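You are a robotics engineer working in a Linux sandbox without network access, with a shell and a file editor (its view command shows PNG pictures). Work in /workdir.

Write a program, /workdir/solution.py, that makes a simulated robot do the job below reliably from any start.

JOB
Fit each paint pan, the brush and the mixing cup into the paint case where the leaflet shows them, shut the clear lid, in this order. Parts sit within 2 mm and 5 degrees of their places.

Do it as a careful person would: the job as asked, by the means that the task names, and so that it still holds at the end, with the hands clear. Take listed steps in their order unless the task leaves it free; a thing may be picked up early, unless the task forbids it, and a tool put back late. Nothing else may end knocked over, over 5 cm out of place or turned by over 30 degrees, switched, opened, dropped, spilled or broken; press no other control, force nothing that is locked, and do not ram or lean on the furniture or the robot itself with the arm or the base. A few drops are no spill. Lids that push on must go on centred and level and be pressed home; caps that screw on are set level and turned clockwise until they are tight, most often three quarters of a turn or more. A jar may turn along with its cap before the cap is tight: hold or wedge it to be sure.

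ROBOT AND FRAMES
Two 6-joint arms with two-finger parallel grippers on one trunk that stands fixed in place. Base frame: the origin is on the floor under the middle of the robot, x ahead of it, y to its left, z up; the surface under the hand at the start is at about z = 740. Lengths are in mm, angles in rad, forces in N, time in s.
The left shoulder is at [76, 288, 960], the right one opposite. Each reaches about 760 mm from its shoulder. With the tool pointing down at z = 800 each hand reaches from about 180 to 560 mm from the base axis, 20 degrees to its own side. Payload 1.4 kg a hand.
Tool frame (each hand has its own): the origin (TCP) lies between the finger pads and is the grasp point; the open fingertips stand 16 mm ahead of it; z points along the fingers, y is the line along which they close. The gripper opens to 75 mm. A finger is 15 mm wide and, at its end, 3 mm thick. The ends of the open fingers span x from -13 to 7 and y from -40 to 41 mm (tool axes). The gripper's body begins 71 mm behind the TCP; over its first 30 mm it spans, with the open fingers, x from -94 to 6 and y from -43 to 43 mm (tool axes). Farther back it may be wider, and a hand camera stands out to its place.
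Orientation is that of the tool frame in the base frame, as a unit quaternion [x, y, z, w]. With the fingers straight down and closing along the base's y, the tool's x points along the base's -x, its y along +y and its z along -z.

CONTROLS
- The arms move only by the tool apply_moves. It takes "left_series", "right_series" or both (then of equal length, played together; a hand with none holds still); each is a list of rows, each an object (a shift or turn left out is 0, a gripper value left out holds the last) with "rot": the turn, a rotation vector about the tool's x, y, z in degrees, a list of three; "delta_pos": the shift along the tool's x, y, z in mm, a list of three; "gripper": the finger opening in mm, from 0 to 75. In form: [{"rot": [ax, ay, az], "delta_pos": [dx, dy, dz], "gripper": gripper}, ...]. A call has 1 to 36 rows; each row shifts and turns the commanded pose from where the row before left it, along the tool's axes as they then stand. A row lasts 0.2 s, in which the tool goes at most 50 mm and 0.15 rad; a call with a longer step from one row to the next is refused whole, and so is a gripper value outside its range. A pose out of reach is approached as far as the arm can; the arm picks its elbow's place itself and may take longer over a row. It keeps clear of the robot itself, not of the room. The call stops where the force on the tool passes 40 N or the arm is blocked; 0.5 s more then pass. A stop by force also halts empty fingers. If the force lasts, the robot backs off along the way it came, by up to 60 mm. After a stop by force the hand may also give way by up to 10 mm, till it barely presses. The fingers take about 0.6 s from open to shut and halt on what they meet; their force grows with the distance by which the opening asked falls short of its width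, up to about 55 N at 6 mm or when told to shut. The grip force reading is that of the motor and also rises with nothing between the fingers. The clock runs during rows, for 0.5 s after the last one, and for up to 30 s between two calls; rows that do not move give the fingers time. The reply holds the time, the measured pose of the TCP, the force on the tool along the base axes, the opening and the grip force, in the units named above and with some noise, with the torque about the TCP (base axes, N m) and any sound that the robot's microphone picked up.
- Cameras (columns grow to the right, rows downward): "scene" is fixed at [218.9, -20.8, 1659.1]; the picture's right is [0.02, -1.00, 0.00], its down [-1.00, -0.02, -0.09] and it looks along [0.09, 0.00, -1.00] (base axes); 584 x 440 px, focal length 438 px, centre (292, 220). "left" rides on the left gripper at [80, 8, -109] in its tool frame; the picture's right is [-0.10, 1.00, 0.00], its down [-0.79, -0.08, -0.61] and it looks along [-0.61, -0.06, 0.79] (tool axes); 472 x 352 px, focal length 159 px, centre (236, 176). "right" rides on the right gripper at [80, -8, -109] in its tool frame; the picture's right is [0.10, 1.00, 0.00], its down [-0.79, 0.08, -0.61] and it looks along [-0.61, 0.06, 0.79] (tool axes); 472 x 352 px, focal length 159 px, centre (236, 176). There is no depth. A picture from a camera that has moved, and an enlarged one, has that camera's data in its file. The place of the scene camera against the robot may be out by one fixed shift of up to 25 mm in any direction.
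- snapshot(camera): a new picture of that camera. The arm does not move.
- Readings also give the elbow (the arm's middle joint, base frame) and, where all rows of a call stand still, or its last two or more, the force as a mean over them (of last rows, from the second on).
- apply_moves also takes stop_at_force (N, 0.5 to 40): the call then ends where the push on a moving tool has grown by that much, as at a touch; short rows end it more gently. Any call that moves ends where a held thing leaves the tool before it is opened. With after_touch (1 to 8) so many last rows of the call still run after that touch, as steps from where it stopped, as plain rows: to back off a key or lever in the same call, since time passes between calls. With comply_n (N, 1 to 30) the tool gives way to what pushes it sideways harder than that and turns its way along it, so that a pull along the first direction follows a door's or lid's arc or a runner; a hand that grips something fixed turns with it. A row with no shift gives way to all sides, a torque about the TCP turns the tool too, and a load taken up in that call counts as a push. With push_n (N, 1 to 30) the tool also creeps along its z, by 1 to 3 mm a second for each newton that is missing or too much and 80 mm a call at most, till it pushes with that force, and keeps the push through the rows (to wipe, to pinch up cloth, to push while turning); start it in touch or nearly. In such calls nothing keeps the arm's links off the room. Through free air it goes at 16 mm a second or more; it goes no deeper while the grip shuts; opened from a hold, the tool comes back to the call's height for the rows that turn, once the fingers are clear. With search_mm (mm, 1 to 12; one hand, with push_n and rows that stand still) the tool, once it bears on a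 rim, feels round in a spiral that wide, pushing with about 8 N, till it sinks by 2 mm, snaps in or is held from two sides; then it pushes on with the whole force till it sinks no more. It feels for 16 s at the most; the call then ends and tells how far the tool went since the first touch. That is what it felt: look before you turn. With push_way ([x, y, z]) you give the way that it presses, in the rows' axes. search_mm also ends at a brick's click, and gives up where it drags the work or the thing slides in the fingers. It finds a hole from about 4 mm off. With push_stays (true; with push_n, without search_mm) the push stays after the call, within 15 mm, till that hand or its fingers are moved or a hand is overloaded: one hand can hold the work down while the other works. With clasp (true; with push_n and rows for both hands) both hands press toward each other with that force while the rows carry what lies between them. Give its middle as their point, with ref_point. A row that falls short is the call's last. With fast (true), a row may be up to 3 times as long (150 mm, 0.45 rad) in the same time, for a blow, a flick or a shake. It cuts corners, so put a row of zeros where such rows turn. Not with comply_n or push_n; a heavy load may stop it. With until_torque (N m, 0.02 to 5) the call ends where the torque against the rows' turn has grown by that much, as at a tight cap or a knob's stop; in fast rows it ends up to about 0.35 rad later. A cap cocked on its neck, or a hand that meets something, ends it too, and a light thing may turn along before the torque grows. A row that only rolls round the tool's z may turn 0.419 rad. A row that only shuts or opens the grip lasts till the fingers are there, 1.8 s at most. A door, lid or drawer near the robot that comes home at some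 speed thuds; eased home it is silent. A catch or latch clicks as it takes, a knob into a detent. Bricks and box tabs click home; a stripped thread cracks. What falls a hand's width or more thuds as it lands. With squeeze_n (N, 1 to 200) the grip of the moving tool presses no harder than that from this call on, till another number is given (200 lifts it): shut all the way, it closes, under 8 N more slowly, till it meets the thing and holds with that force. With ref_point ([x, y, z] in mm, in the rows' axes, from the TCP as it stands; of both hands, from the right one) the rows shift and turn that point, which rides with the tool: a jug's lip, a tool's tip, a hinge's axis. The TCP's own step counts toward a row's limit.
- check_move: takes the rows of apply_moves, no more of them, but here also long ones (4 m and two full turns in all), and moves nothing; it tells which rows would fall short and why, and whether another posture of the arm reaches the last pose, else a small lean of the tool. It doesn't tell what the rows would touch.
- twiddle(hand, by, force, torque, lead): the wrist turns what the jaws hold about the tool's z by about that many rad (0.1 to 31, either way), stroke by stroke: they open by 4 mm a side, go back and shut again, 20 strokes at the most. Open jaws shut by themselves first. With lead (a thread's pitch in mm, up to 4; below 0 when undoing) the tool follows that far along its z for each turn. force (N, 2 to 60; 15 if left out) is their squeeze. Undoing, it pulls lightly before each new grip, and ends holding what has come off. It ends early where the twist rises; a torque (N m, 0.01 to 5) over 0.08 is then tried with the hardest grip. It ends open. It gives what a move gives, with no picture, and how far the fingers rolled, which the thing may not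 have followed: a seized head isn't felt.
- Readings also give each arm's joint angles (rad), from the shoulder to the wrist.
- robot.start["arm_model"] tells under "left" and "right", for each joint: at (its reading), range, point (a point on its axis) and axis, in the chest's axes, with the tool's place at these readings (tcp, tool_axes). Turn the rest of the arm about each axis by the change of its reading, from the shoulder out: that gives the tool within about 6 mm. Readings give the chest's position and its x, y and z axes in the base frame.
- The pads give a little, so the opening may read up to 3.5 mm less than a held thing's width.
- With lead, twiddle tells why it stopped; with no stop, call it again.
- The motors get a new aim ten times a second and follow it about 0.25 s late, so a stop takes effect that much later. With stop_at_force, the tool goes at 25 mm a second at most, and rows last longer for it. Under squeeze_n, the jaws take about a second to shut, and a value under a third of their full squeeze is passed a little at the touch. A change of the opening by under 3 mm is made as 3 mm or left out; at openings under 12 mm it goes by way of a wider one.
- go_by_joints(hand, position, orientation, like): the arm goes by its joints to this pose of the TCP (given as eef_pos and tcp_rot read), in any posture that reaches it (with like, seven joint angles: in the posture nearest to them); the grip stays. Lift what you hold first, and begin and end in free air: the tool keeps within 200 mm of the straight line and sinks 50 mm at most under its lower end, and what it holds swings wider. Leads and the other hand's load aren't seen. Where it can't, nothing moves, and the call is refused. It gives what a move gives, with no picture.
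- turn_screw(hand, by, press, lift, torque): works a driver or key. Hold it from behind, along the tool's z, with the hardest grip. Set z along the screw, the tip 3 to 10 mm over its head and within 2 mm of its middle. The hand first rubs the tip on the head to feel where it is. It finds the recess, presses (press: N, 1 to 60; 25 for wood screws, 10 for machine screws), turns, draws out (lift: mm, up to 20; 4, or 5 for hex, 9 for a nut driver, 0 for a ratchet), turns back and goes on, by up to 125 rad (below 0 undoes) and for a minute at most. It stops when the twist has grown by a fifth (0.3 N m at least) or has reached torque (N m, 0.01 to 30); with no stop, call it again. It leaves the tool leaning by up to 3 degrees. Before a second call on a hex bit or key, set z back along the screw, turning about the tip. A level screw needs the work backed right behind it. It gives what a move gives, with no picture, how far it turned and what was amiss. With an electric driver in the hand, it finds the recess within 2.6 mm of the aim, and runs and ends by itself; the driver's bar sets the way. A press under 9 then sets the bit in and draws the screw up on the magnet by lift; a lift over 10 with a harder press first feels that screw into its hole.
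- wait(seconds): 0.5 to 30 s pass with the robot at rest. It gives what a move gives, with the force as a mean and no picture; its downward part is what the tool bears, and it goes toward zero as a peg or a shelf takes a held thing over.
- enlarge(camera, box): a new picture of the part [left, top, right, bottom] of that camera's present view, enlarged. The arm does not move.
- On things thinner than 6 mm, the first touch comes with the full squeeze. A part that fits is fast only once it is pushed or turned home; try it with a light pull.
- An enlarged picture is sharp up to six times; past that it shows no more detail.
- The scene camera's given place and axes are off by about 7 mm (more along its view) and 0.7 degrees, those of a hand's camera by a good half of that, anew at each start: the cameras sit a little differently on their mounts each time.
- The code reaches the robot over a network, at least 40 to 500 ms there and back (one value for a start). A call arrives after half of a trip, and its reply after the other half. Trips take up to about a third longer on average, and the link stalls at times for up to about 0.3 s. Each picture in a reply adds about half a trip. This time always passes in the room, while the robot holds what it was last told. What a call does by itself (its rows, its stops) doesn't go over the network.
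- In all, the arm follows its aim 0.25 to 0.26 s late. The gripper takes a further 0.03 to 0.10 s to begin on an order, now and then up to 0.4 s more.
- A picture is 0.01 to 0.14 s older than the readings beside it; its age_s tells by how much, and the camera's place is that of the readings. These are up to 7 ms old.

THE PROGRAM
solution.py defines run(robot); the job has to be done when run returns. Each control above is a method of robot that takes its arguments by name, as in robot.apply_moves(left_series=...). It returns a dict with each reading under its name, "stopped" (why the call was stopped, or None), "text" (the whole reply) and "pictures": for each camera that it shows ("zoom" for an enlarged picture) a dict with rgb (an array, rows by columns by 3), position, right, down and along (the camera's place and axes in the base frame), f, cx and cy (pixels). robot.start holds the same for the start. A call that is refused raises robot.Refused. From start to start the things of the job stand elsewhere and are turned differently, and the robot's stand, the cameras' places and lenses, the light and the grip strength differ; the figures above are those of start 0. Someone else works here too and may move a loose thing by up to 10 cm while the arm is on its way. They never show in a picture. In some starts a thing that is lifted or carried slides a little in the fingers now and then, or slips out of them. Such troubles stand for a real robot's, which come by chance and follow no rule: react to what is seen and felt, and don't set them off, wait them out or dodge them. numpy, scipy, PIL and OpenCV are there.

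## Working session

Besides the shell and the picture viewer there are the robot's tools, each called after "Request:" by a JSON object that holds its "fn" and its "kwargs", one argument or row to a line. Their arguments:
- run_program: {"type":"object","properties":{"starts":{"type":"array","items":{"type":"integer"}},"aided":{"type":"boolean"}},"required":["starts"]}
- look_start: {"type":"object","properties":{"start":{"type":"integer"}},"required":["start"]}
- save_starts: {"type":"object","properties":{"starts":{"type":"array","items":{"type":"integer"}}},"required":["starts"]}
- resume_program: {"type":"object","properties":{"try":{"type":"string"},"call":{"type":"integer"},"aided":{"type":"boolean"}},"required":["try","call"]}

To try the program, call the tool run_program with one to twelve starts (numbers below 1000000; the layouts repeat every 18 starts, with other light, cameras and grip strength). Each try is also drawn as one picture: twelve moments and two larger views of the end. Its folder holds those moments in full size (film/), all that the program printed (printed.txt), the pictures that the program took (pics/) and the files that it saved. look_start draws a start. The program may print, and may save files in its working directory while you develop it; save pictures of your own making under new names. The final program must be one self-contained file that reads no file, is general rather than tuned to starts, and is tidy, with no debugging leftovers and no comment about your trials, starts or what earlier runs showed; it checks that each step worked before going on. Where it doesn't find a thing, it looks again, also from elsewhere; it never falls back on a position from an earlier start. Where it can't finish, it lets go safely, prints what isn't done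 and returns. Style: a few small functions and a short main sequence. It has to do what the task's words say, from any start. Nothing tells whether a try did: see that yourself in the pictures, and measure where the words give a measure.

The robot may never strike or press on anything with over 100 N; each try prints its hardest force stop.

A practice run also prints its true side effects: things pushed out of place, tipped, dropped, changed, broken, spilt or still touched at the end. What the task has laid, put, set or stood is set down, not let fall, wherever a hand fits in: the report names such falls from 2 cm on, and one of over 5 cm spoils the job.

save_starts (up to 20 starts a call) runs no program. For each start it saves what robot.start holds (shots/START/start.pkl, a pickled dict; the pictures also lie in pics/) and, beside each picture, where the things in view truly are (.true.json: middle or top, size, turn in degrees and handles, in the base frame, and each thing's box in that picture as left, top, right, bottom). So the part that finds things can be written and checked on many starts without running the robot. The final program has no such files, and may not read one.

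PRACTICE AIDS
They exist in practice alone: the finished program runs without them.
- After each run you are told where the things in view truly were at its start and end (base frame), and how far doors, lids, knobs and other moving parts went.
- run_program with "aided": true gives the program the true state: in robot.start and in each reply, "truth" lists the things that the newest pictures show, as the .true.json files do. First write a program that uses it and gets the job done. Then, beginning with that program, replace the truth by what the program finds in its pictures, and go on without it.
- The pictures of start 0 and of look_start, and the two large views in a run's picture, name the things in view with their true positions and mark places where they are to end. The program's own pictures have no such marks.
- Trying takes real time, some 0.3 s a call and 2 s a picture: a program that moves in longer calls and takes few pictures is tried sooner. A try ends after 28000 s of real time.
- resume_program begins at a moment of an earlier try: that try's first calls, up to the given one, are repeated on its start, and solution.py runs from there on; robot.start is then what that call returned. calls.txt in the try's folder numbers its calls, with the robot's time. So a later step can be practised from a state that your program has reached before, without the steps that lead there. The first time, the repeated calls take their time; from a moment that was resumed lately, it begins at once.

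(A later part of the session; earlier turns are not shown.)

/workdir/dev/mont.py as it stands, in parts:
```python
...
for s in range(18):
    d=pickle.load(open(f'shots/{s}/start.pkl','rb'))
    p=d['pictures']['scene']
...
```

View /workdir/view/m0.png

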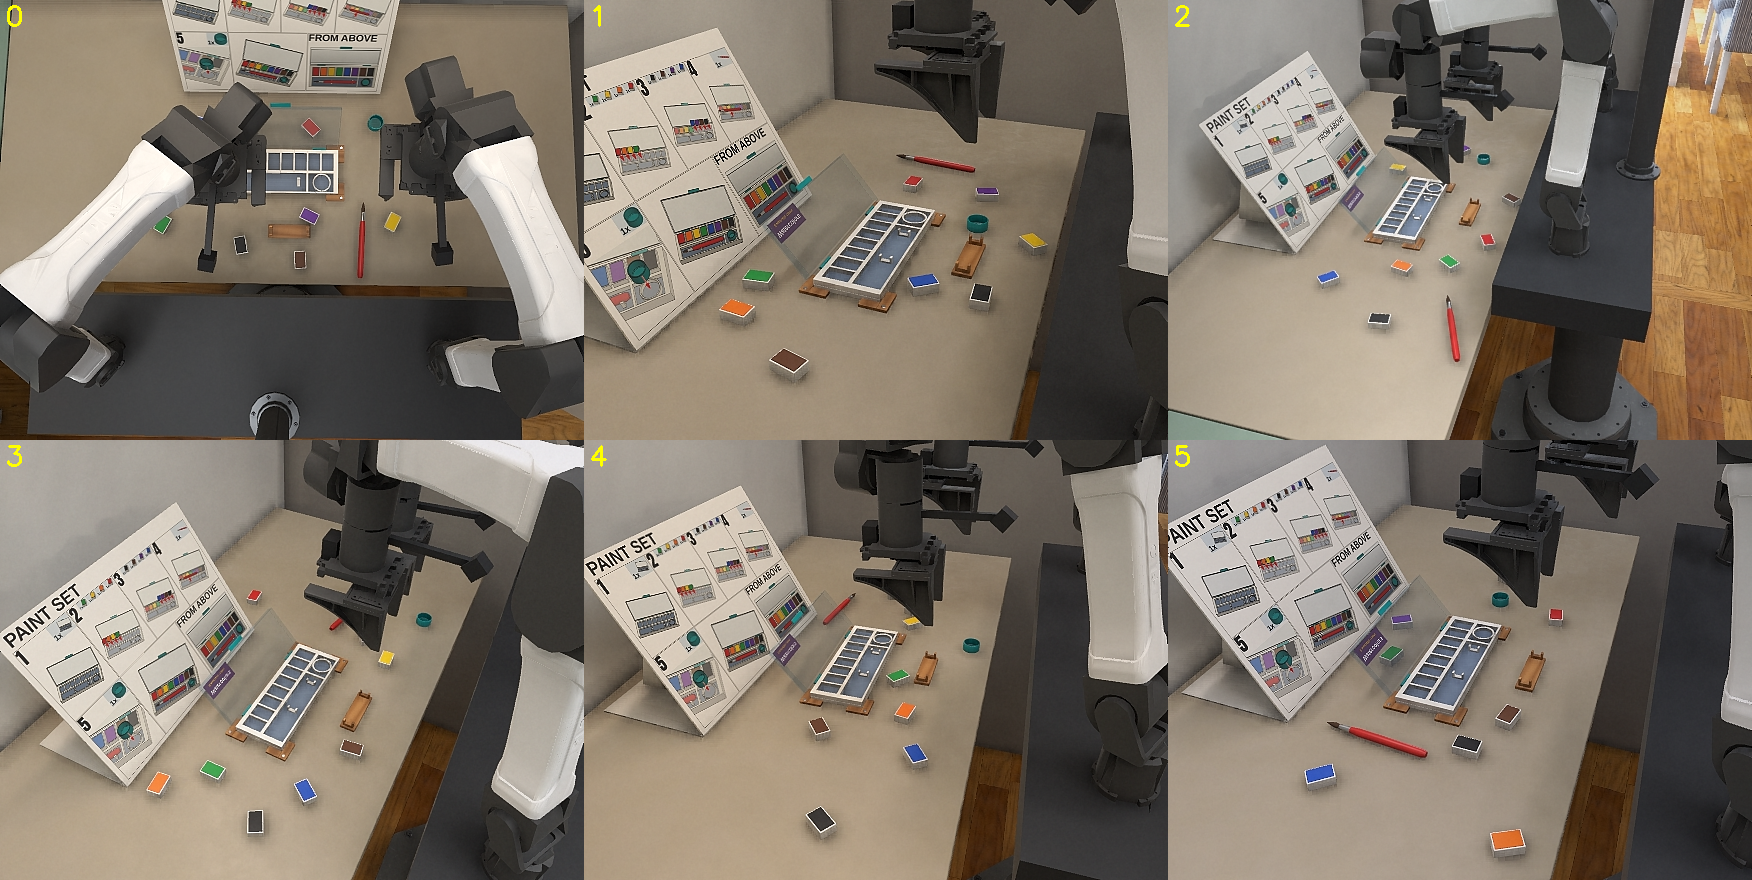

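View /workdir/view/m1.png

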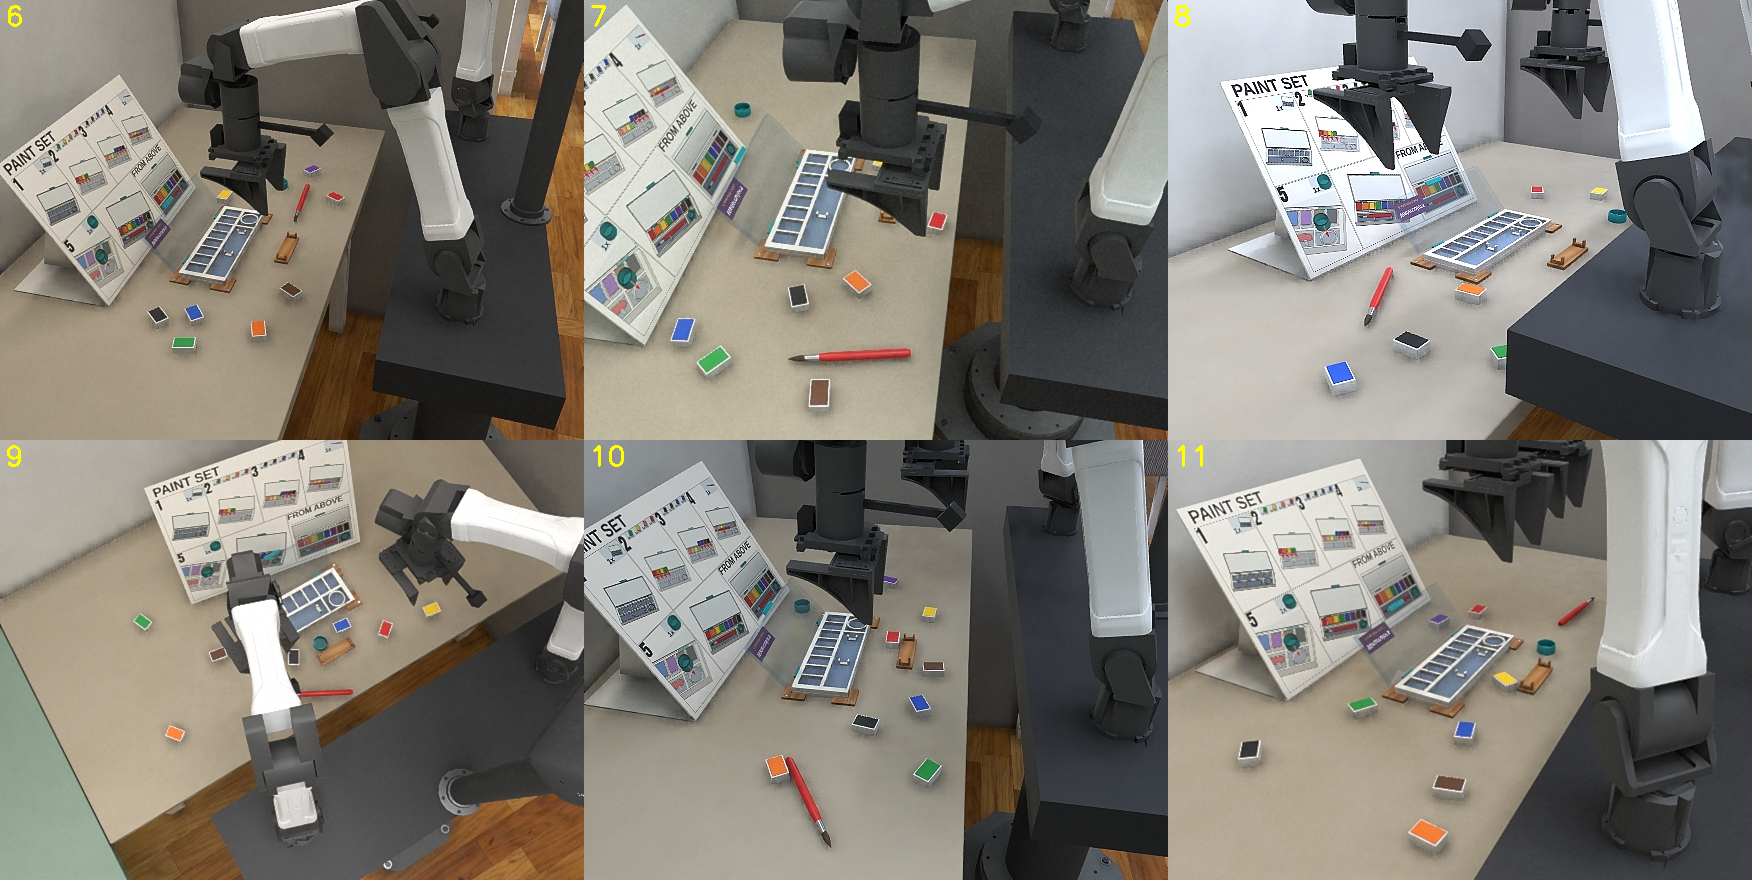

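View /workdir/view/m2.png

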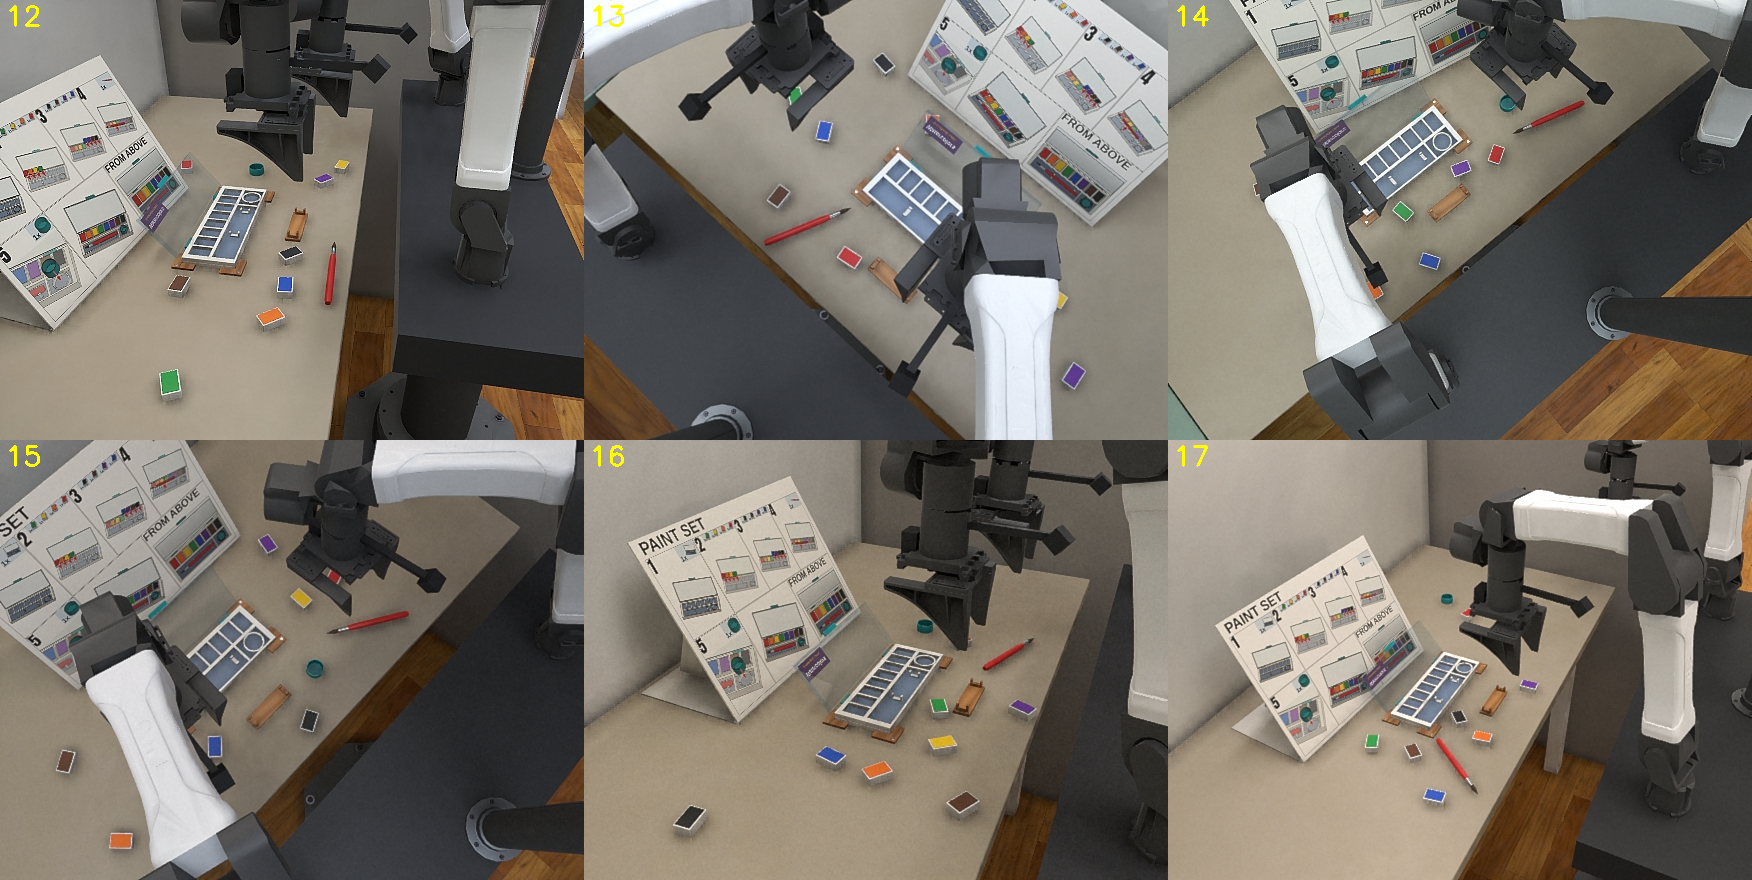

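```bash
cd /workdir; cat > solution.py <<'E'
import numpy as np
def run(robot):
    r = robot.enlarge(camera="scene", box=[160,0,400,100])
    print(r["text"])
    r = robot.enlarge(camera="scene", box=[300,30,390,98])
    r = robot.enlarge(camera="scene", box=[240,95,360,205])
    r = robot.enlarge(camera="scene", box=[260,190,380,285])
    r = robot.enlarge(camera="left", box=[140,100,280,205])
    print(r["text"])
    print({k:(v if k!='rgb' else v.shape) for k,v in r["pictures"]["zoom"].items()})
    r = robot.apply_moves(left_series=[{"delta_pos":[0,40,0]}]*6)
    print(r["text"]); print(r.keys(), r["pictures"].keys())
    r = robot.enlarge(camera="scene", box=[210,95,360,205])
    r = robot.enlarge(camera="scene", box=[215,140,305,205])
    r = robot.enlarge(camera="scene", box=[270,140,360,205])
    r = robot.check_move(left_series=[{"delta_pos":[-400,0,150]}])
    print(r)
    r = robot.wait(seconds=0.5)
    print(r)
E
```

```text
(no output)
```

Request:
{"fn": "run_program", "kwargs": {
  "starts": [0],
  "aided": true
}}

```text
start 0: the program ran to its end; ended at 6 s after 11 calls; force stops 0; side effects: none; picture: runs/003_start0/film.png
truly, at the start (base frame, mm): red paint pan middle [510.0, -63.0, 747.0], turned -46.0 degrees; orange paint pan middle [537.0, 52.0, 747.0], turned -134.0 degrees; yellow paint pan middle [312.0, -233.0, 747.0], turned 64.0 degrees; green paint pan middle [301.0, 242.0, 747.0], turned 61.0 degrees; blue paint pan middle [512.0, 174.0, 747.0], turned -106.0 degrees; purple paint pan middle [322.0, -61.0, 747.0], turned 155.0 degrees; brown paint pan middle [231.0, -43.0, 747.0], turned 94.0 degrees; black paint pan middle [260.0, 80.0, 747.0], turned 101.0 degrees; paint brush middle [274.0,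 -171.0, 746.0], turned 177.0 degrees; mixing cup middle [522.0, -199.0, 748.0], turned 110.0 degrees; clear lid middle [501.0, 0.0, 787.0], turned to 130.0 degrees (shut 0.0, open 130.0); paint case middle [415.0, 0.0, 749.0], turned -90.0 degrees; leaflet middle [684.0, 0.0, 873.0], turned -90.0 degrees
truly, at the end (base frame, mm): red paint pan middle [510.0, -63.0, 747.0], turned -46.0 degrees; orange paint pan middle [537.0, 52.0, 747.0], turned -134.0 degrees; yellow paint pan middle [312.0, -233.0, 747.0], turned 64.0 degrees; green paint pan middle [301.0, 242.0, 747.0], turned 61.0 degrees; blue paint pan middle [512.0, 174.0, 747.0], turned -106.0 degrees; purple paint pan middle [322.0, -61.0, 747.0], turned 155.0 degrees; brown paint pan middle [231.0, -43.0, 747.0], turned 94.0 degrees; black paint pan middle [260.0, 80.0, 747.0], turned 101.0 degrees; paint brush middle [274.0, -171.0, 746.0], turned 177.0 degrees; mixing cup middle [522.0, -199.0, 748.0], turned 110.0 degrees; clear lid middle [501.0, 0.0, 787.0], turned to 130.0 degrees (shut 0.0, open 130.0); paint case middle [415.0, 0.0, 749.0], turned -90.0 degrees; leaflet middle [684.0, 0.0, 873.0], turned -90.0 degrees
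truly, parts that move: clear lid turns from 0 (shut) to 130 (open) degrees: 130 at the start, 130 to 130 on the way, 130 at the end
 0.0, 'left_joint angles': [-0.07, 0.164, 0.0, 1.745, 1.237, 1.587, -0.066], 'left_elbow': [122.8, 304.0, 1220.0], 'right_eef_pos': [330.3, -213.9, 977.8], 'right_tcp_rot': [-0.003, 1.0, 0.007, -0.001], 'right_wrist_force': [0.4, -0.4, -0.4], 'right_mean force': [-0.01, -0.11, 0.06], 'right_torque': [0.0, 0.01, -0.02], 'right_opening': 75.0, 'right_grip_force': 0.1, 'right_joint angles': [0.262, 0.204, 0.0, 1.609, 1.326, 1.557, 0.257], 'right_elbow': [131.0, -280.9, 1219.1], 'chest position': [0.2, -0.2, 960.1], 'chest axes': [[1.0, 0.0, 0.0], [0.0, 1.0, 0.0], [0.0, 0.0, 1.0]], 'truth': [{'name': 'red paint pan', 'centre': [510.0, -63.0, 747.0], 'size': [24.0, 36.0, 15.0], 'yaw': -46.0, 'tilt': 0, 'foot_top_z': [740.0, 755.0]}, {'name': 'orange paint pan', 'centre': [537.0, 52.0, 747.0], 'size': [24.0, 36.0, 15.0], 'yaw': -134.0, 'tilt': 0, 'foot_top_z': [740.0, 755.0]}, {'name': 'yellow paint pan', 'centre': [312.0, -233.0, 747.0], 'size': [24.0, 36.0, 15.0], 'yaw': 64.0, 'tilt': 0, 'foot_top_z': [740.0, 755.0]}, {'name': 'green paint pan', 'centre': [301.0, 242.0, 747.0], 'size': [24.0, 36.0, 15.0], 'yaw': 61.0, 'tilt': 0, 'foot_top_z': [740.0, 755.0]}, {'name': 'blue paint pan', 'centre': [512.0, 174.0, 747.0], 'size': [24.0, 36.0, 15.0], 'yaw': -106.0, 'tilt': 0, 'foot_top_z': [740.0, 755.0]}, {'name': 'purple paint pan', 'centre': [322.0, -61.0, 747.0], 'size': [24.0, 36.0, 15.0], 'yaw': 155.0, 'tilt': 0, 'foot_top_z': [740.0, 755.0]}, {'name': 'brown paint pan', 'centre': [231.0, -43.0, 747.0], 'size': [24.0, 36.0, 15.0], 'yaw': 94.0, 'tilt': 0, 'foot_top_z': [740.0, 755.0]}, {'name': 'black paint pan', 'centre': [260.0, 80.0, 747.0],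 'size': [24.0, 36.0, 15.0], 'yaw': 101.0, 'tilt': 0, 'foot_top_z': [740.0, 755.0]}, {'name': 'paint brush', 'centre': [274.0, -171.0, 746.0], 'size': [158.0, 12.0, 12.0], 'yaw': 177.0, 'tilt': 0, 'foot_top_z': [740.0, 752.0]}, {'name': 'mixing cup', 'centre': [522.0, -199.0, 748.0], 'size': [32.0, 32.0, 16.0], 'yaw': 110.0, 'tilt': 0, 'foot_top_z': [740.0, 756.0]}, {'name': 'clear lid', 'centre': [501.0, 0.0, 787.0], 'moves': 'turns', 'axis': [0.0, 1.0, 0.0], 'pivot': [463.0, 0.0, 756.0], 'now': 130.0, 'shut_open': [0.0, 130.0]}, {'name': 'paint case', 'centre': [415.0, 0.0, 749.0], 'size': [240.0, 92.0, 19.0], 'yaw': -90.0, 'tilt': 0, 'foot_top_z': [740.0, 759.0]}, {'name': 'leaflet', 'centre': [684.0, 0.0, 873.0], 'size': [420.0, 193.0, 265.0], 'yaw': -90.0, 'tilt': 0, 'foot_top_z': [740.0, 1005.0]}], 'pictures': {}}
```

```bash
cd /workdir; ls -R runs/003_start0; cut -c1-600 runs/003_start0/printed.txt; cat runs/003_start0/calls.txt
```

```text
runs/003_start0:
calls.txt
film
film.png
pics
printed.txt
solution.py

runs/003_start0/film:
00_0s.png
01_0s.png
02_0s.png
03_6s.png
04_6s.png
05_6s.png
06_6s.png
07_6s.png
08_6s.png
09_6s.png
10_6s.png
11_6s.png

runs/003_start0/pics:
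000_left.json
000_left.png
000_right.json
000_right.png
000_scene.json
000_scene.png
001_zoom.json
001_zoom.png
002_zoom.json
002_zoom.png
003_zoom.json
003_zoom.png
004_zoom.json
004_zoom.png
005_zoom.json
005_zoom.png
007_zoom.json
007_zoom.png
008_zoom.json
008_zoom.png
009_zoom.json
009_zoom.png
2.43 times; it has an f, cx and cy of its own
3.35 times; it has an f, cx and cy of its own
{'position': array([ 243.6,   90.5, 1064.5]), 'right': array([0.1019, 0.9948, 0.0056]), 'down': array([ 0.781 , -0.0835,  0.6189]), 'along': array([ 0.6161, -0.0586, -0.7855]), 'f': 532.0, 'cx': 323.2, 'cy': 254.8, 'age_s': 0.097, 'rgb': (352, 472, 3)}
t: 3.4
left_eef_pos: [328.2, 321.8, 955.8]
left_tcp_rot: [-0.019, 1.0, 0.01, -0.003]
left_wrist_force: [6.5, 1.1, 2.1]
left_torque: [-0.04, 0.07, 0.05]
left_opening: 75.0
left_grip_force: 0.0
left_joint angles: [-0.065, 0.164, 0.0, 1.745, 1.237, 1.59, -0.026]
left_elbow: [122.8, 304.0, 1220.0]
right_eef_pos: [330.3, -213.9, 977.8]
right_tcp_rot: [-0.003, 1.0, 0.007, -0.001]
right_wrist_force: [-0.4, -0.4, 0.3]
right_torque: [0.01, 0.01, 0.0]
right_opening: 75.0
right_grip_force: 0.1
right_joint angles: [0.262, 0.204, 0.0, 1.609, 1.326, 1.557, 0.257]
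right_elbow: [131.0, -280.9, 1219.1]
left joints allow a turn about the tool's z of: [2.094, -2.269]
chest position: [0.2, -0.1, 960.1]
chest axes: [[1.0, 0.0, 0.0], [0.0, 1.0, -0.0001], [0.0, 0.0001, 1.0]]
dict_keys(['stopped', 'text', 't', 'left_eef_pos', 'left_tcp_rot', 'left_wrist_force', 'left_torque', 'left_opening', 'left_grip_force', 'left_joint angles', 'left_elbow', 'right_eef_pos', 'right_tcp_rot', 'right_wrist_force', 'right_torque', 'right_opening', 'right_grip_force', 'right_joint angles', 'right_elbow', "left joints allow a turn about the tool's z of", 'chest position', 'chest axes', 'truth', 'pictures']) dict_keys([])
{'stopped': None, 'text': 'left hand would fall short: row 1 (row 1: joint 4 at its end (1 is at the shoulder); short by 212.0 mm and 0.0 rad; no clear posture reaches the last pose from here)', 'left hand would fall short': 'row 1 (row 1: joint 4 at its end (1 is at the shoulder); short by 212.0 mm and 0.0 rad; no clear posture reaches the last pose from here)', 'truth': [{'name': 'red paint pan', 'centre': [510.0, -63.0, 747.0], 'size': [24.0, 36.0, 15.0], 'yaw': -46.0, 'tilt': 0, 'foot_top_z': [740.0, 755.0]}, {'name': 'orange paint pan', 'centre': [537.0, 52.0, 747.0], 'size': [24.0, 36.0,
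{'stopped': None, 'text': 't: 5.7\nleft_eef_pos: [327.9, 324.6, 955.7]\nleft_tcp_rot: [-0.002, 1.0, 0.008, -0.004]\nleft_wrist_force: [6.2, 0.0, 2.5]\nleft_mean force: [6.52, 0.45, 2.24]\nleft_torque: [0.06, 0.07, 0.06]\nleft_opening: 75.0\nleft_grip_force: 0.0\nleft_joint angles: [-0.07, 0.164, 0.0, 1.745, 1.237, 1.587, -0.066]\nleft_elbow: [122.8, 304.0, 1220.0]\nright_eef_pos: [330.3, -213.9, 977.8]\nright_tcp_rot: [-0.003, 1.0, 0.007, -0.001]\nright_wrist_force: [0.4, -0.4, -0.4]\nright_mean force: [-0.01, -0.11, 0.06]\nright_torque: [0.0, 0.01, -0.02]\nright_opening: 75.0\nright_grip_forc
1 0.1 s enlarge
2 0.4 s enlarge
3 0.8 s enlarge
4 1.1 s enlarge
5 1.4 s enlarge
6 3.4 s apply_moves
7 3.6 s enlarge
8 3.9 s enlarge
9 4.2 s enlarge
10 4.5 s check_move
11 5.7 s wait
```

```bash
cd /workdir; cat > dev/tile.py <<'E'
import sys, cv2, numpy as np
# tile.py out cols scale files...
out, cols, sc = sys.argv[1], int(sys.argv[2]), float(sys.argv[3])
ims=[]
for f in sys.argv[4:]:
    im=cv2.imread(f)
    im=cv2.resize(im,None,fx=sc,fy=sc,interpolation=cv2.INTER_CUBIC if sc>1 else cv2.INTER_AREA)
    cv2.putText(im,f.split('/')[-1][:-4],(3,14),0,0.45,(0,255,255),1)
    ims.append(im)
H=max(i.shape[0] for i in ims);W=max(i.shape[1] for i in ims)
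rows=(len(ims)+cols-1)//cols
M=np.zeros((rows*H,cols*W,3),np.uint8)
for j,im in enumerate(ims):
    M[(j//cols)*H:(j//cols)*H+im.shape[0],(j%cols)*W:(j%cols)*W+im.shape[1]]=im
cv2.imwrite(out,M)
E
P=runs/003_start0/pics; python3 dev/tile.py view/a.png 3 1 $P/001_zoom.png $P/002_zoom.png $P/004_zoom.png $P/007_zoom.png $P/008_zoom.png $P/009_zoom.png
```

```text
(no output)
```

View /workdir/view/a.png

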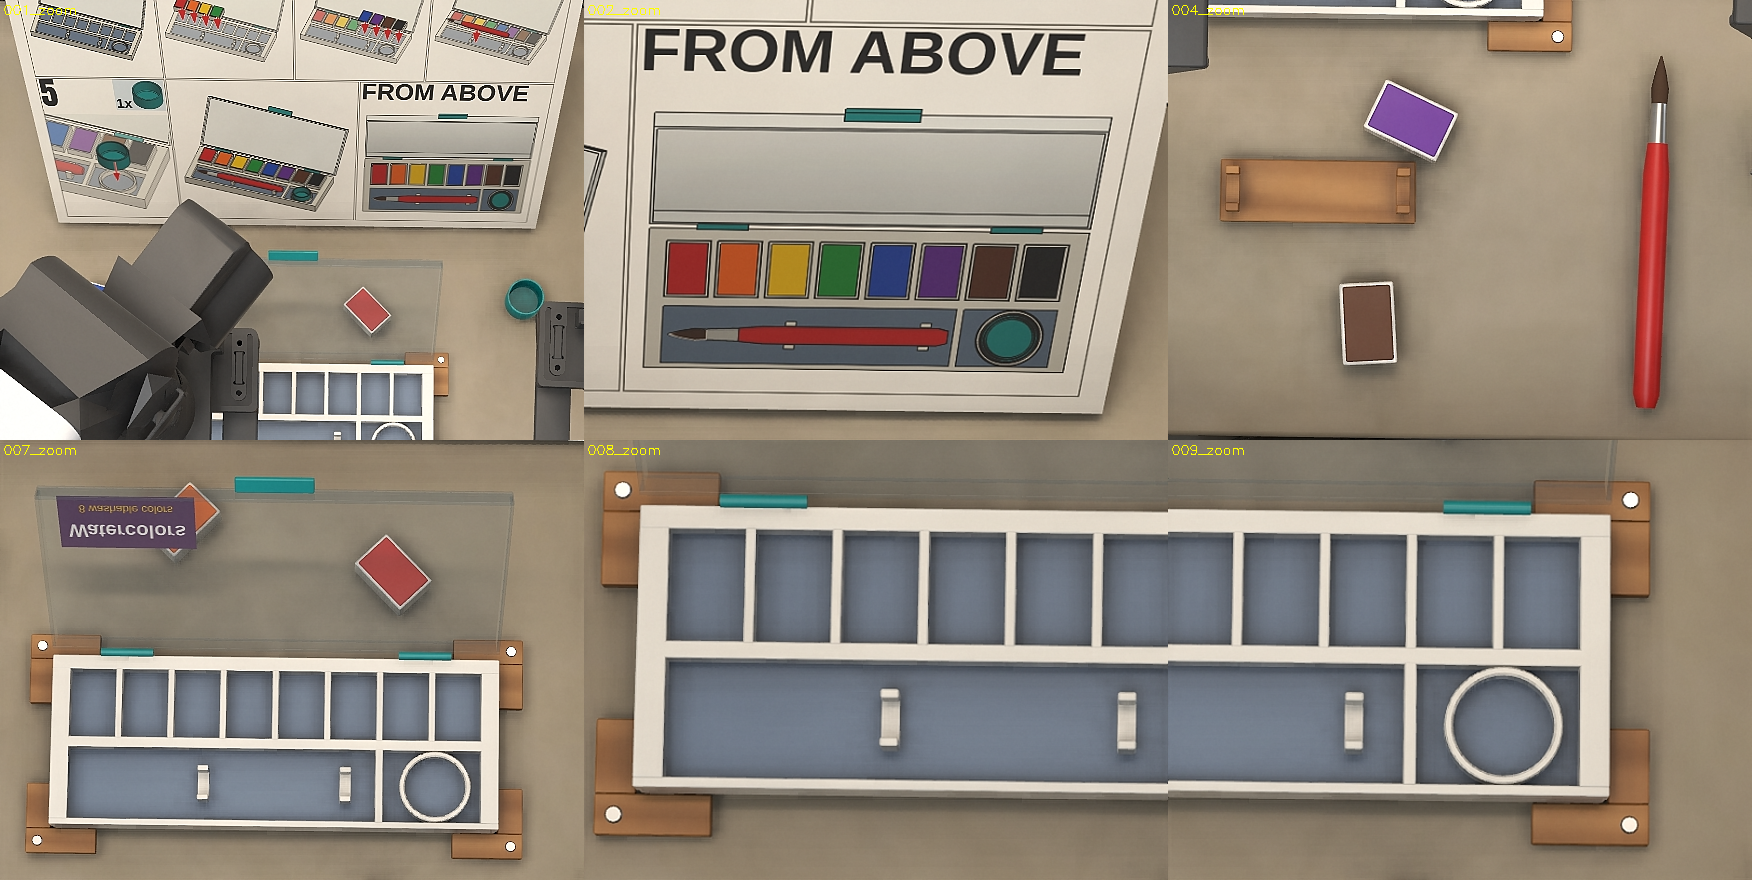

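```bash
cd /workdir; cat > dev/kin.py <<'E'
import numpy as np
import cv2
from scipy.spatial.transform import Rotation as Rot

X, Y, Z = np.eye(3)


def unit(v):
    return np.asarray(v, float) / np.linalg.norm(v)


def rot(vector):
    return cv2.Rodrigues(np.asarray(vector, float))[0]


def rotvec(R):
    return Rot.from_matrix(R).as_rotvec()


def pose(R=np.eye(3), p=(0, 0, 0)):
    T = np.eye(4)
    T[:3, :3], T[:3, 3] = R, p
    return T


def inv(T):
    return pose(T[:3, :3].T, -T[:3, :3].T @ T[:3, 3])


def put(T, points):
    return np.asarray(points, float) @ T[:3, :3].T + T[:3, 3]


def shifted(T, d):
    return pose(T[:3, :3], T[:3, 3] + d)


def wrap(a, period=2 * np.pi):
    return (a + period / 2) % period - period / 2


def cross(a, b):
    return np.array([a[1] * b[2] - a[2] * b[1], a[2] * b[0] - a[0] * b[2], a[0] * b[1] - a[1] * b[0]])


def angle_about(axis, a, b):
    return np.arctan2(axis @ cross(a, b), a @ b - (axis @ a) * (axis @ b))


def downward(yaw=0.0, lean=0.0):
    """Tool axes: fingers down, turned by yaw, then leaning about the line along which they close."""
    return rot(Z * yaw) @ rot(-Y * lean) @ np.diag([-1.0, 1.0, -1.0])


class Chain:
    """Kinematics of one arm."""
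    JOINTS = [0, 1, 3, 4, 5, 6]

    def __init__(self, model, chest):
        self.at = np.array(model["at"])[self.JOINTS]
        self.range = np.array(model["range"])[self.JOINTS]
        self.point = np.array(model["point"])[self.JOINTS] + chest
        self.axis = np.array([unit(model["axis"][j]) for j in self.JOINTS])
        self.tool = pose(Rot.from_matrix(np.array(model["tool_axes"]).T).as_matrix(), np.add(model["tcp"], chest))
        self.wrist = self.point[5] + self.axis[5] * ((self.point[4] - self.point[5]) @ self.axis[5])

    def links(self, q):
        T, out = np.eye(4), []
        for a, p, d in zip(self.axis, self.point, q - self.at):
            R = rot(a * d)
            T = T @ pose(R, p - R @ p)
            out.append(T)
        return out

    def forward(self, q):
        return self.links(q)[-1] @ self.tool

    def solve(self, T):
        """Joint angles for a tool pose, or None where the arm is too short."""
        a, p, n = self.axis, self.point, self.axis[1]
        M = T @ inv(self.tool)
        wrist = put(M, self.wrist)
        d1 = angle_about(a[0], self.wrist - p[0], wrist - p[0])
        back = rot(-a[0] * d1)
        wrist, R = back @ (wrist - p[0]) + p[0], back @ M[:3, :3]
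        c, s = n @ a[5], n @ cross(a[4], a[5])
        d5 = np.sign(s) * np.arcsin(np.clip(n @ R @ a[5] / np.hypot(c, s), -1, 1)) - np.arctan(c / s)
        R5 = rot(a[4] * d5)
        pitch = angle_about(n, R5 @ a[5], R @ a[5])
        Rp = rot(n * pitch)
        span = wrist - Rp @ (self.wrist - p[3]) - p[1]
        upper, fore = p[2] - p[1], p[3] - p[2]
        cosine = (span @ span - upper @ upper - fore @ fore) / (2 * np.linalg.norm(upper) * np.linalg.norm(fore))
        if abs(cosine) >= 1:
            return None
        bend = angle_about(n, upper, fore)
        d3 = np.sign(bend) * np.arccos(cosine) - bend
        d2 = angle_about(n, upper + rot(n * d3) @ fore, span)
        d6 = angle_about(a[5], a[4], (Rp @ R5).T @ R @ a[4])
        middle = self.range.mean(1)
        return middle + wrap(self.at + [d1, d2, d3, pitch - d2 - d3, d5, d6] - middle)

    def slack(self, T):
        """How far the pose keeps the joints from their ends, in rad."""
        q = self.solve(T)
        return -1.0 if q is None else float(np.minimum(q - self.range[:, 0], self.range[:, 1] - q).min())
E
cat > dev/t_kin.py <<'E'
import sys; sys.path.insert(0,'dev')
from kin import *
import pickle,time
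d=pickle.load(open('shots/0/start.pkl','rb'))
for h in ('left','right'):
    c=Chain(d['arm_model'][h],np.array(d['chest position']))
    rng=np.random.default_rng(0); worst=0
    t=time.time()
    for i in range(300):
        q=c.at+rng.uniform(-.6,.6,6)
        T=c.forward(q); q2=c.solve(T)
        worst=max(worst,np.abs(q-q2).max())
    print(h,worst,time.time()-t)
    print(put(inv(c.tool),c.wrist), put(inv(c.tool),c.point[3:]), c.tool[:3,:3].T@c.axis[5])
    for s in range(1,18):
        e=pickle.load(open(f'shots/{s}/start.pkl','rb'))
        q=np.array(e[h+'_joint angles'])[c.JOINTS]
        print(s,np.round(c.forward(q)[:3,3]-e[h+'_eef_pos'],1),end=';')
    print()
c=Chain(d['arm_model']['left'],np.array(d['chest position']))
for lean in (0,10,20,30,40):
    for yaw in (0,30,60,90):
        r=max(x for x in range(200,800,2) if c.slack(pose(downward(np.radians(yaw),np.radians(lean)),(60+x,300,760)))>0.1 or x==200)
        print(lean,yaw,r,end=' | ')
    print()
E
python3 dev/t_kin.py
```

```text
left 0.0001677026047069985 0.044709205627441406
[-4.40213452e+01  6.82367007e-03 -1.66330191e+02] [[-4.43849874e+01  5.50574382e-01 -2.40297752e+02]
 [-7.63816520e+01 -2.26927994e+01 -1.66329252e+02]
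 [-4.40207446e+01  7.42954175e-03 -1.30998794e+02]] [-1.69982467e-05 -1.71482513e-05 -1.00000000e+00]
1 [ 0.2 -0.2  0.2];2 [ 0.1 -0.5  0.4];3 [-0.1 -0.4 -0.1];4 [ 0.1 -0.4  0.5];5 [-0.5  0.  -0.1];6 [ 0.4 -0.3  0.1];7 [0.5 0.1 0.1];8 [-0.  -0.2 -0.1];9 [ 0.3 -0.7  0.6];10 [-0.2 -0.1 -0.2];11 [ 0.2 -0.6  0.2];12 [ 0.7 -0.7  0.2];13 [ 0.1 -0.2 -0. ];14 [-0.3 -0.2  0.2];15 [ 0.1 -0.2  0.2];16 [ 0.4 -0.6  0.2];17 [-0.2  0.   0.2];
right 0.00018595257704429047 0.044380903244018555
[-4.40542063e+01  2.19855908e-02 -1.66334735e+02] [[-4.37526615e+01  9.22442016e-01 -2.40287627e+02]
 [-8.22453221e+01  1.00553282e+01 -1.66334294e+02]
 [-4.40537479e+01  2.21769931e-02 -1.30990560e+02]] [1.29703004e-05 5.41538478e-06 1.00000000e+00]
1 [ 0.5 -0.3  0.2];2 [-0.  -0.2  0.4];3 [ 0.5 -0.4  0.6];4 [ 0.4 -0.1  0.3];5 [-0.3 -0.2  0. ];6 [ 0.3 -0.3  0. ];7 [ 0.5 -0.2  0.4];8 [ 0.1  0.1 -0.2];9 [-0.4 -0.1  0.1];10 [0.  0.2 0.2];11 [-0.1 -0.4 -0.1];12 [-0.2 -0.1 -0. ];13 [ 0.1 -0.1  0.2];14 [0.3 0.1 0.1];15 [ 0.3 -0.3  0.2];16 [ 0.1 -0.6  0. ];17 [ 0.3 -0.3 -0.1];
0 0 490 | 0 30 496 | 0 60 510 | 0 90 532 | 
10 0 532 | 10 30 532 | 10 60 532 | 10 90 534 | 
20 0 574 | 20 30 570 | 20 60 554 | 20 90 532 | 
30 0 616 | 30 30 606 | 30 60 574 | 30 90 528 | 
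40 0 656 | 40 30 640 | 40 60 592 | 40 90 520 | 
```

```bash
cd /workdir; cat > dev/base.py <<'E'

import pickle
np.set_printoptions(precision=2, suppress=True, linewidth=200)
LOG = []

def rows_to(A, B, mm=30.0, rad=0.1, least=1):
    turn = rotvec(A[:3, :3].T @ B[:3, :3])
    shift = B[:3, 3] - A[:3, 3]
    n = int(max(least, np.ceil(np.linalg.norm(shift) / mm), np.ceil(np.linalg.norm(turn) / rad)))
    return [{"delta_pos": ((A[:3, :3] @ rot(turn * i / n)).T @ shift / n).tolist(), "rot": np.degrees(turn / n).tolist()} for i in range(n)]

class Arm:
    def __init__(self, robot, side):
        self.robot, self.side = robot, side
        self.chain = Chain(robot.start["arm_model"][side], np.array(robot.start["chest position"]))
        self.note(robot.start)
        self.cmd = self.read.copy()
    def note(self, r):
        s = self.side
        if s + "_eef_pos" in r:
            self.read = pose(Rot.from_quat(r[s + "_tcp_rot"]).as_matrix(), r[s + "_eef_pos"])
            self.force = np.array(r.get(s + "_mean force", r[s + "_wrist_force"]))
            self.q = np.array(r[s + "_joint angles"])[Chain.JOINTS]
            self.opening = r[s + "_opening"]
            self.r = r
        return r
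    def rows(self, rows, **kw):
        for i in range(0, len(rows), 36):
            r = self.note(self.robot.apply_moves(**{self.side + "_series": rows[i:i + 36]}, **kw))
            if r["stopped"]:
                print("STOPPED", r["stopped"])
                break
        return r
    def go(self, T, still=2, mm=30.0, **kw):
        r = self.rows(rows_to(self.cmd, T, mm) + [{}] * still, **kw)
        self.cmd = T.copy()
        return r
    def show(self, tag=""):
        print(tag, "t", self.r["t"], "cmd", self.cmd[:3, 3], "err", self.read[:3, 3] - self.cmd[:3, 3], np.degrees(rotvec(self.read[:3, :3] @ self.cmd[:3, :3].T)), "F", self.force, "open", self.opening)
    def snap(self, cam=None, box=None, tag=""):
        cam = cam or self.side
        r = self.robot.enlarge(camera=cam, box=box) if box else self.robot.snapshot(camera=cam)
        p = r["pictures"]["zoom" if box else cam]
        LOG.append(dict(tag=tag, cam=cam, pic=p, read=self.read.copy(), q=self.q.copy(), cmd=self.cmd.copy(), side=self.side, opening=self.opening, truth=r.get("truth"), keys=list(r.keys())))
        return p
def dump():
    pickle.dump(LOG, open("log.pkl", "wb"))
E
cat > dev/e1.py <<'E'
def run(robot):
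    L = Arm(robot, "left"); R = Arm(robot, "right")
    R.go(pose(downward(0), (300, -400, 980)))
    L.go(pose(downward(0, 0.3), (400, 0, 900))); L.show("a")
    for i in range(3):
        L.rows([{}]); L.show("zero")
    for d in ([1,0,0],[1,0,0],[1,0,0],[1,0,0],[-1,0,0],[-1,0,0],[-1,0,0],[-1,0,0],[0,1,0],[0,1,0],[0,1,0],[0,1,0],[0,-1,0],[0,-1,0],[0,-1,0],[0,-1,0],[0,0,1],[0,0,1],[0,0,1],[0,0,1],[0,0,-1],[0,0,-1],[0,0,-1],[0,0,-1]):
        L.go(shifted(L.cmd, d)); L.show(str(d))
    for i,(yaw,lean,p) in enumerate([(0,.3,(400,0,860)),(0,.5,(420,0,810)),(0,.5,(420,70,800)),(0,.5,(420,-70,800)),(0,0,(380,0,850)),(-1.4,0,(400,0,830)),(-.7,.3,(400,0,830))]):
        L.go(pose(downward(yaw, lean), p), still=4); L.show("view")
        L.snap(tag=f"v{i}")
        L.snap(box=[118,20,354,196],tag=f"v{i}z")
    dump()
E
cat dev/kin.py dev/base.py dev/e1.py > solution.py
```

```text
(no output)
```

Request:
{"fn": "run_program", "kwargs": {
  "starts": [0],
  "aided": true
}}

```text
start 0: the program ran to its end; ended at 62 s after 50 calls; force stops 0; side effects: none; picture: runs/004_start0/film.png
truly, at the start (base frame, mm): red paint pan middle [510.0, -63.0, 747.0], turned -46.0 degrees; orange paint pan middle [537.0, 52.0, 747.0], turned -134.0 degrees; yellow paint pan middle [312.0, -233.0, 747.0], turned 64.0 degrees; green paint pan middle [301.0, 242.0, 747.0], turned 61.0 degrees; blue paint pan middle [512.0, 174.0, 747.0], turned -106.0 degrees; purple paint pan middle [322.0, -61.0, 747.0], turned 155.0 degrees; brown paint pan middle [231.0, -43.0, 747.0], turned 94.0 degrees; black paint pan middle [260.0, 80.0, 747.0], turned 101.0 degrees; paint brush middle [274.0, -171.0, 746.0], turned 177.0 degrees; mixing cup middle [522.0,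 -199.0, 748.0], turned 110.0 degrees; clear lid middle [501.0, 0.0, 787.0], turned to 130.0 degrees (shut 0.0, open 130.0); paint case middle [415.0, 0.0, 749.0], turned -90.0 degrees; leaflet middle [684.0, 0.0, 873.0], turned -90.0 degrees
truly, at the end (base frame, mm): red paint pan middle [510.0, -63.0, 747.0], turned -46.0 degrees; orange paint pan middle [537.0, 52.0, 747.0], turned -134.0 degrees; yellow paint pan middle [312.0, -233.0, 747.0], turned 64.0 degrees; blue paint pan middle [512.0, 174.0, 747.0], turned -106.0 degrees; purple paint pan middle [322.0, -61.0, 747.0], turned 155.0 degrees; brown paint pan middle [231.0, -43.0, 747.0], turned 94.0 degrees; black paint pan middle [260.0, 80.0, 747.0], turned 101.0 degrees; paint brush middle [274.0, -171.0, 746.0], turned 177.0 degrees; mixing cup middle [522.0, -199.0, 748.0], turned 110.0 degrees; clear lid middle [501.0, 0.0, 787.0], turned to 130.0 degrees (shut 0.0, open 130.0); paint case middle [415.0, 0.0, 749.0], turned -90.0 degrees; leaflet middle [684.0, 0.0, 873.0], turned -90.0 degrees
truly, parts that move: clear lid turns from 0 (shut) to 130 (open) degrees: 130 at the start, 130 to 130 on the way, 130 at the end
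 [400.   1. 900.] err [-2.1  0.8  3. ] [-0.16  0.51 -0.49] F [-1.2   1.93  0.26] open 75.0
[0, 1, 0] t 20.6 cmd [400.   2. 900.] err [-2.  0.  3.] [-0.16  0.51 -0.49] F [ 0.25 -0.02  1.08] open 75.0
[0, 1, 0] t 21.9 cmd [400.   3. 900.] err [-1.9 -0.9  3. ] [-0.16  0.51 -0.49] F [ 0.55 -0.48  0.96] open 75.0
[0, 1, 0] t 23.2 cmd [400.   4. 900.] err [-1.3 -1.6  3. ] [-0.29  0.51 -0.39] F [ 1.64 -1.39  1.13] open 75.0
[0, -1, 0] t 24.6 cmd [400.   3. 900.] err [-1.7 -1.1  3. ] [-0.27  0.51 -0.5 ] F [ 1.56 -0.96  1.71] open 75.0
[0, -1, 0] t 25.8 cmd [400.   2. 900.] err [-1.8 -0.3  3. ] [-0.27  0.51 -0.5 ] F [-0.54  1.29  0.31] open 75.0
[0, -1, 0] t 27.1 cmd [400.   1. 900.] err [-1.9  0.6  3. ] [-0.27  0.51 -0.5 ] F [-1.49  1.8   0.01] open 75.0
[0, -1, 0] t 28.5 cmd [400.   0. 900.] err [-1.9  1.5  3. ] [-0.27  0.51 -0.5 ] F [-2.85  3.52 -0.54] open 75.0
[0, 0, 1] t 29.8 cmd [400.   0. 901.] err [-2.   1.5  2.1] [-0.27  0.51 -0.5 ] F [-2.77  3.52 -1.21] open 75.0
[0, 0, 1] t 31.1 cmd [400.   0. 902.] err [-1.9  1.5  1.1] [-0.27  0.51 -0.5 ] F [-4.07  4.64 -1.71] open 75.0
[0, 0, 1] t 32.4 cmd [400.   0. 903.] err [-1.9  1.5  0.1] [-0.27  0.51 -0.5 ] F [-5.17  5.68 -2.26] open 75.0
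[0, 0, 1] t 33.7 cmd [400.   0. 904.] err [-1.9  1.5 -0.9] [-0.27  0.51 -0.5 ] F [-5.46  6.1  -2.74] open 75.0
[0, 0, -1] t 35.0 cmd [400.   0. 903.] err [-1.8  1.6  0.1] [-0.27  0.51 -0.5 ] F [-4.29  4.68 -2.09] open 75.0
[0, 0, -1] t 36.3 cmd [400.   0. 902.] err [-1.8  1.6  1.1] [-0.27  0.51 -0.5 ] F [-3.11  3.74 -0.94] open 75.0
[0, 0, -1] t 37.6 cmd [400.   0. 901.] err [-1.8  1.6  2. ] [-0.27  0.51 -0.5 ] F [-2.75  2.87 -0.64] open 75.0
[0, 0, -1] t 38.9 cmd [400.   0. 900.] err [-1.8  1.6  3. ] [-0.27  0.51 -0.5 ] F [-1.78  2.15 -0.14] open 75.0
view t 40.8 cmd [400.   0. 860.] err [ 1.6 -2.  10.9] [-1.1  -0.42 -0.4 ] F [ 0.86 -0.31  3.1 ] open 75.0
view t 43.5 cmd [420.   0. 810.] err [ 3.5 -2.1 11.3] [-1.59 -0.31  0.66] F [ 1.1  -0.24  2.5 ] open 75.0
view t 46.1 cmd [420.  70. 800.] err [-1.3  1.1 -7.1] [1.03 0.74 0.62] F [ 5.05 -4.85 -1.83] open 75.0
view t 49.2 cmd [420. -70. 800.] err [-0.3  0.3  6.3] [-0.83 -0.06 -0.45] F [-6.15  7.82  0.47] open 75.0
view t 52.3 cmd [380.   0. 850.] err [ -4.3   3.4 -11.6] [1.6  0.8  0.34] F [-2.7   1.86 -2.91] open 75.0
view t 57.1 cmd [400.   0. 830.] err [ 4.8  0.3 10.5] [-0.48 -1.1   0.93] F [ 2.15 -1.51  2.32] open 75.0
view t 60.8 cmd [400.   0. 830.] err [-4.5 -2.  -8.6] [ 0.67  1.35 -0.95] F [ 6.54 -6.66 -1.02] open 75.0
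```

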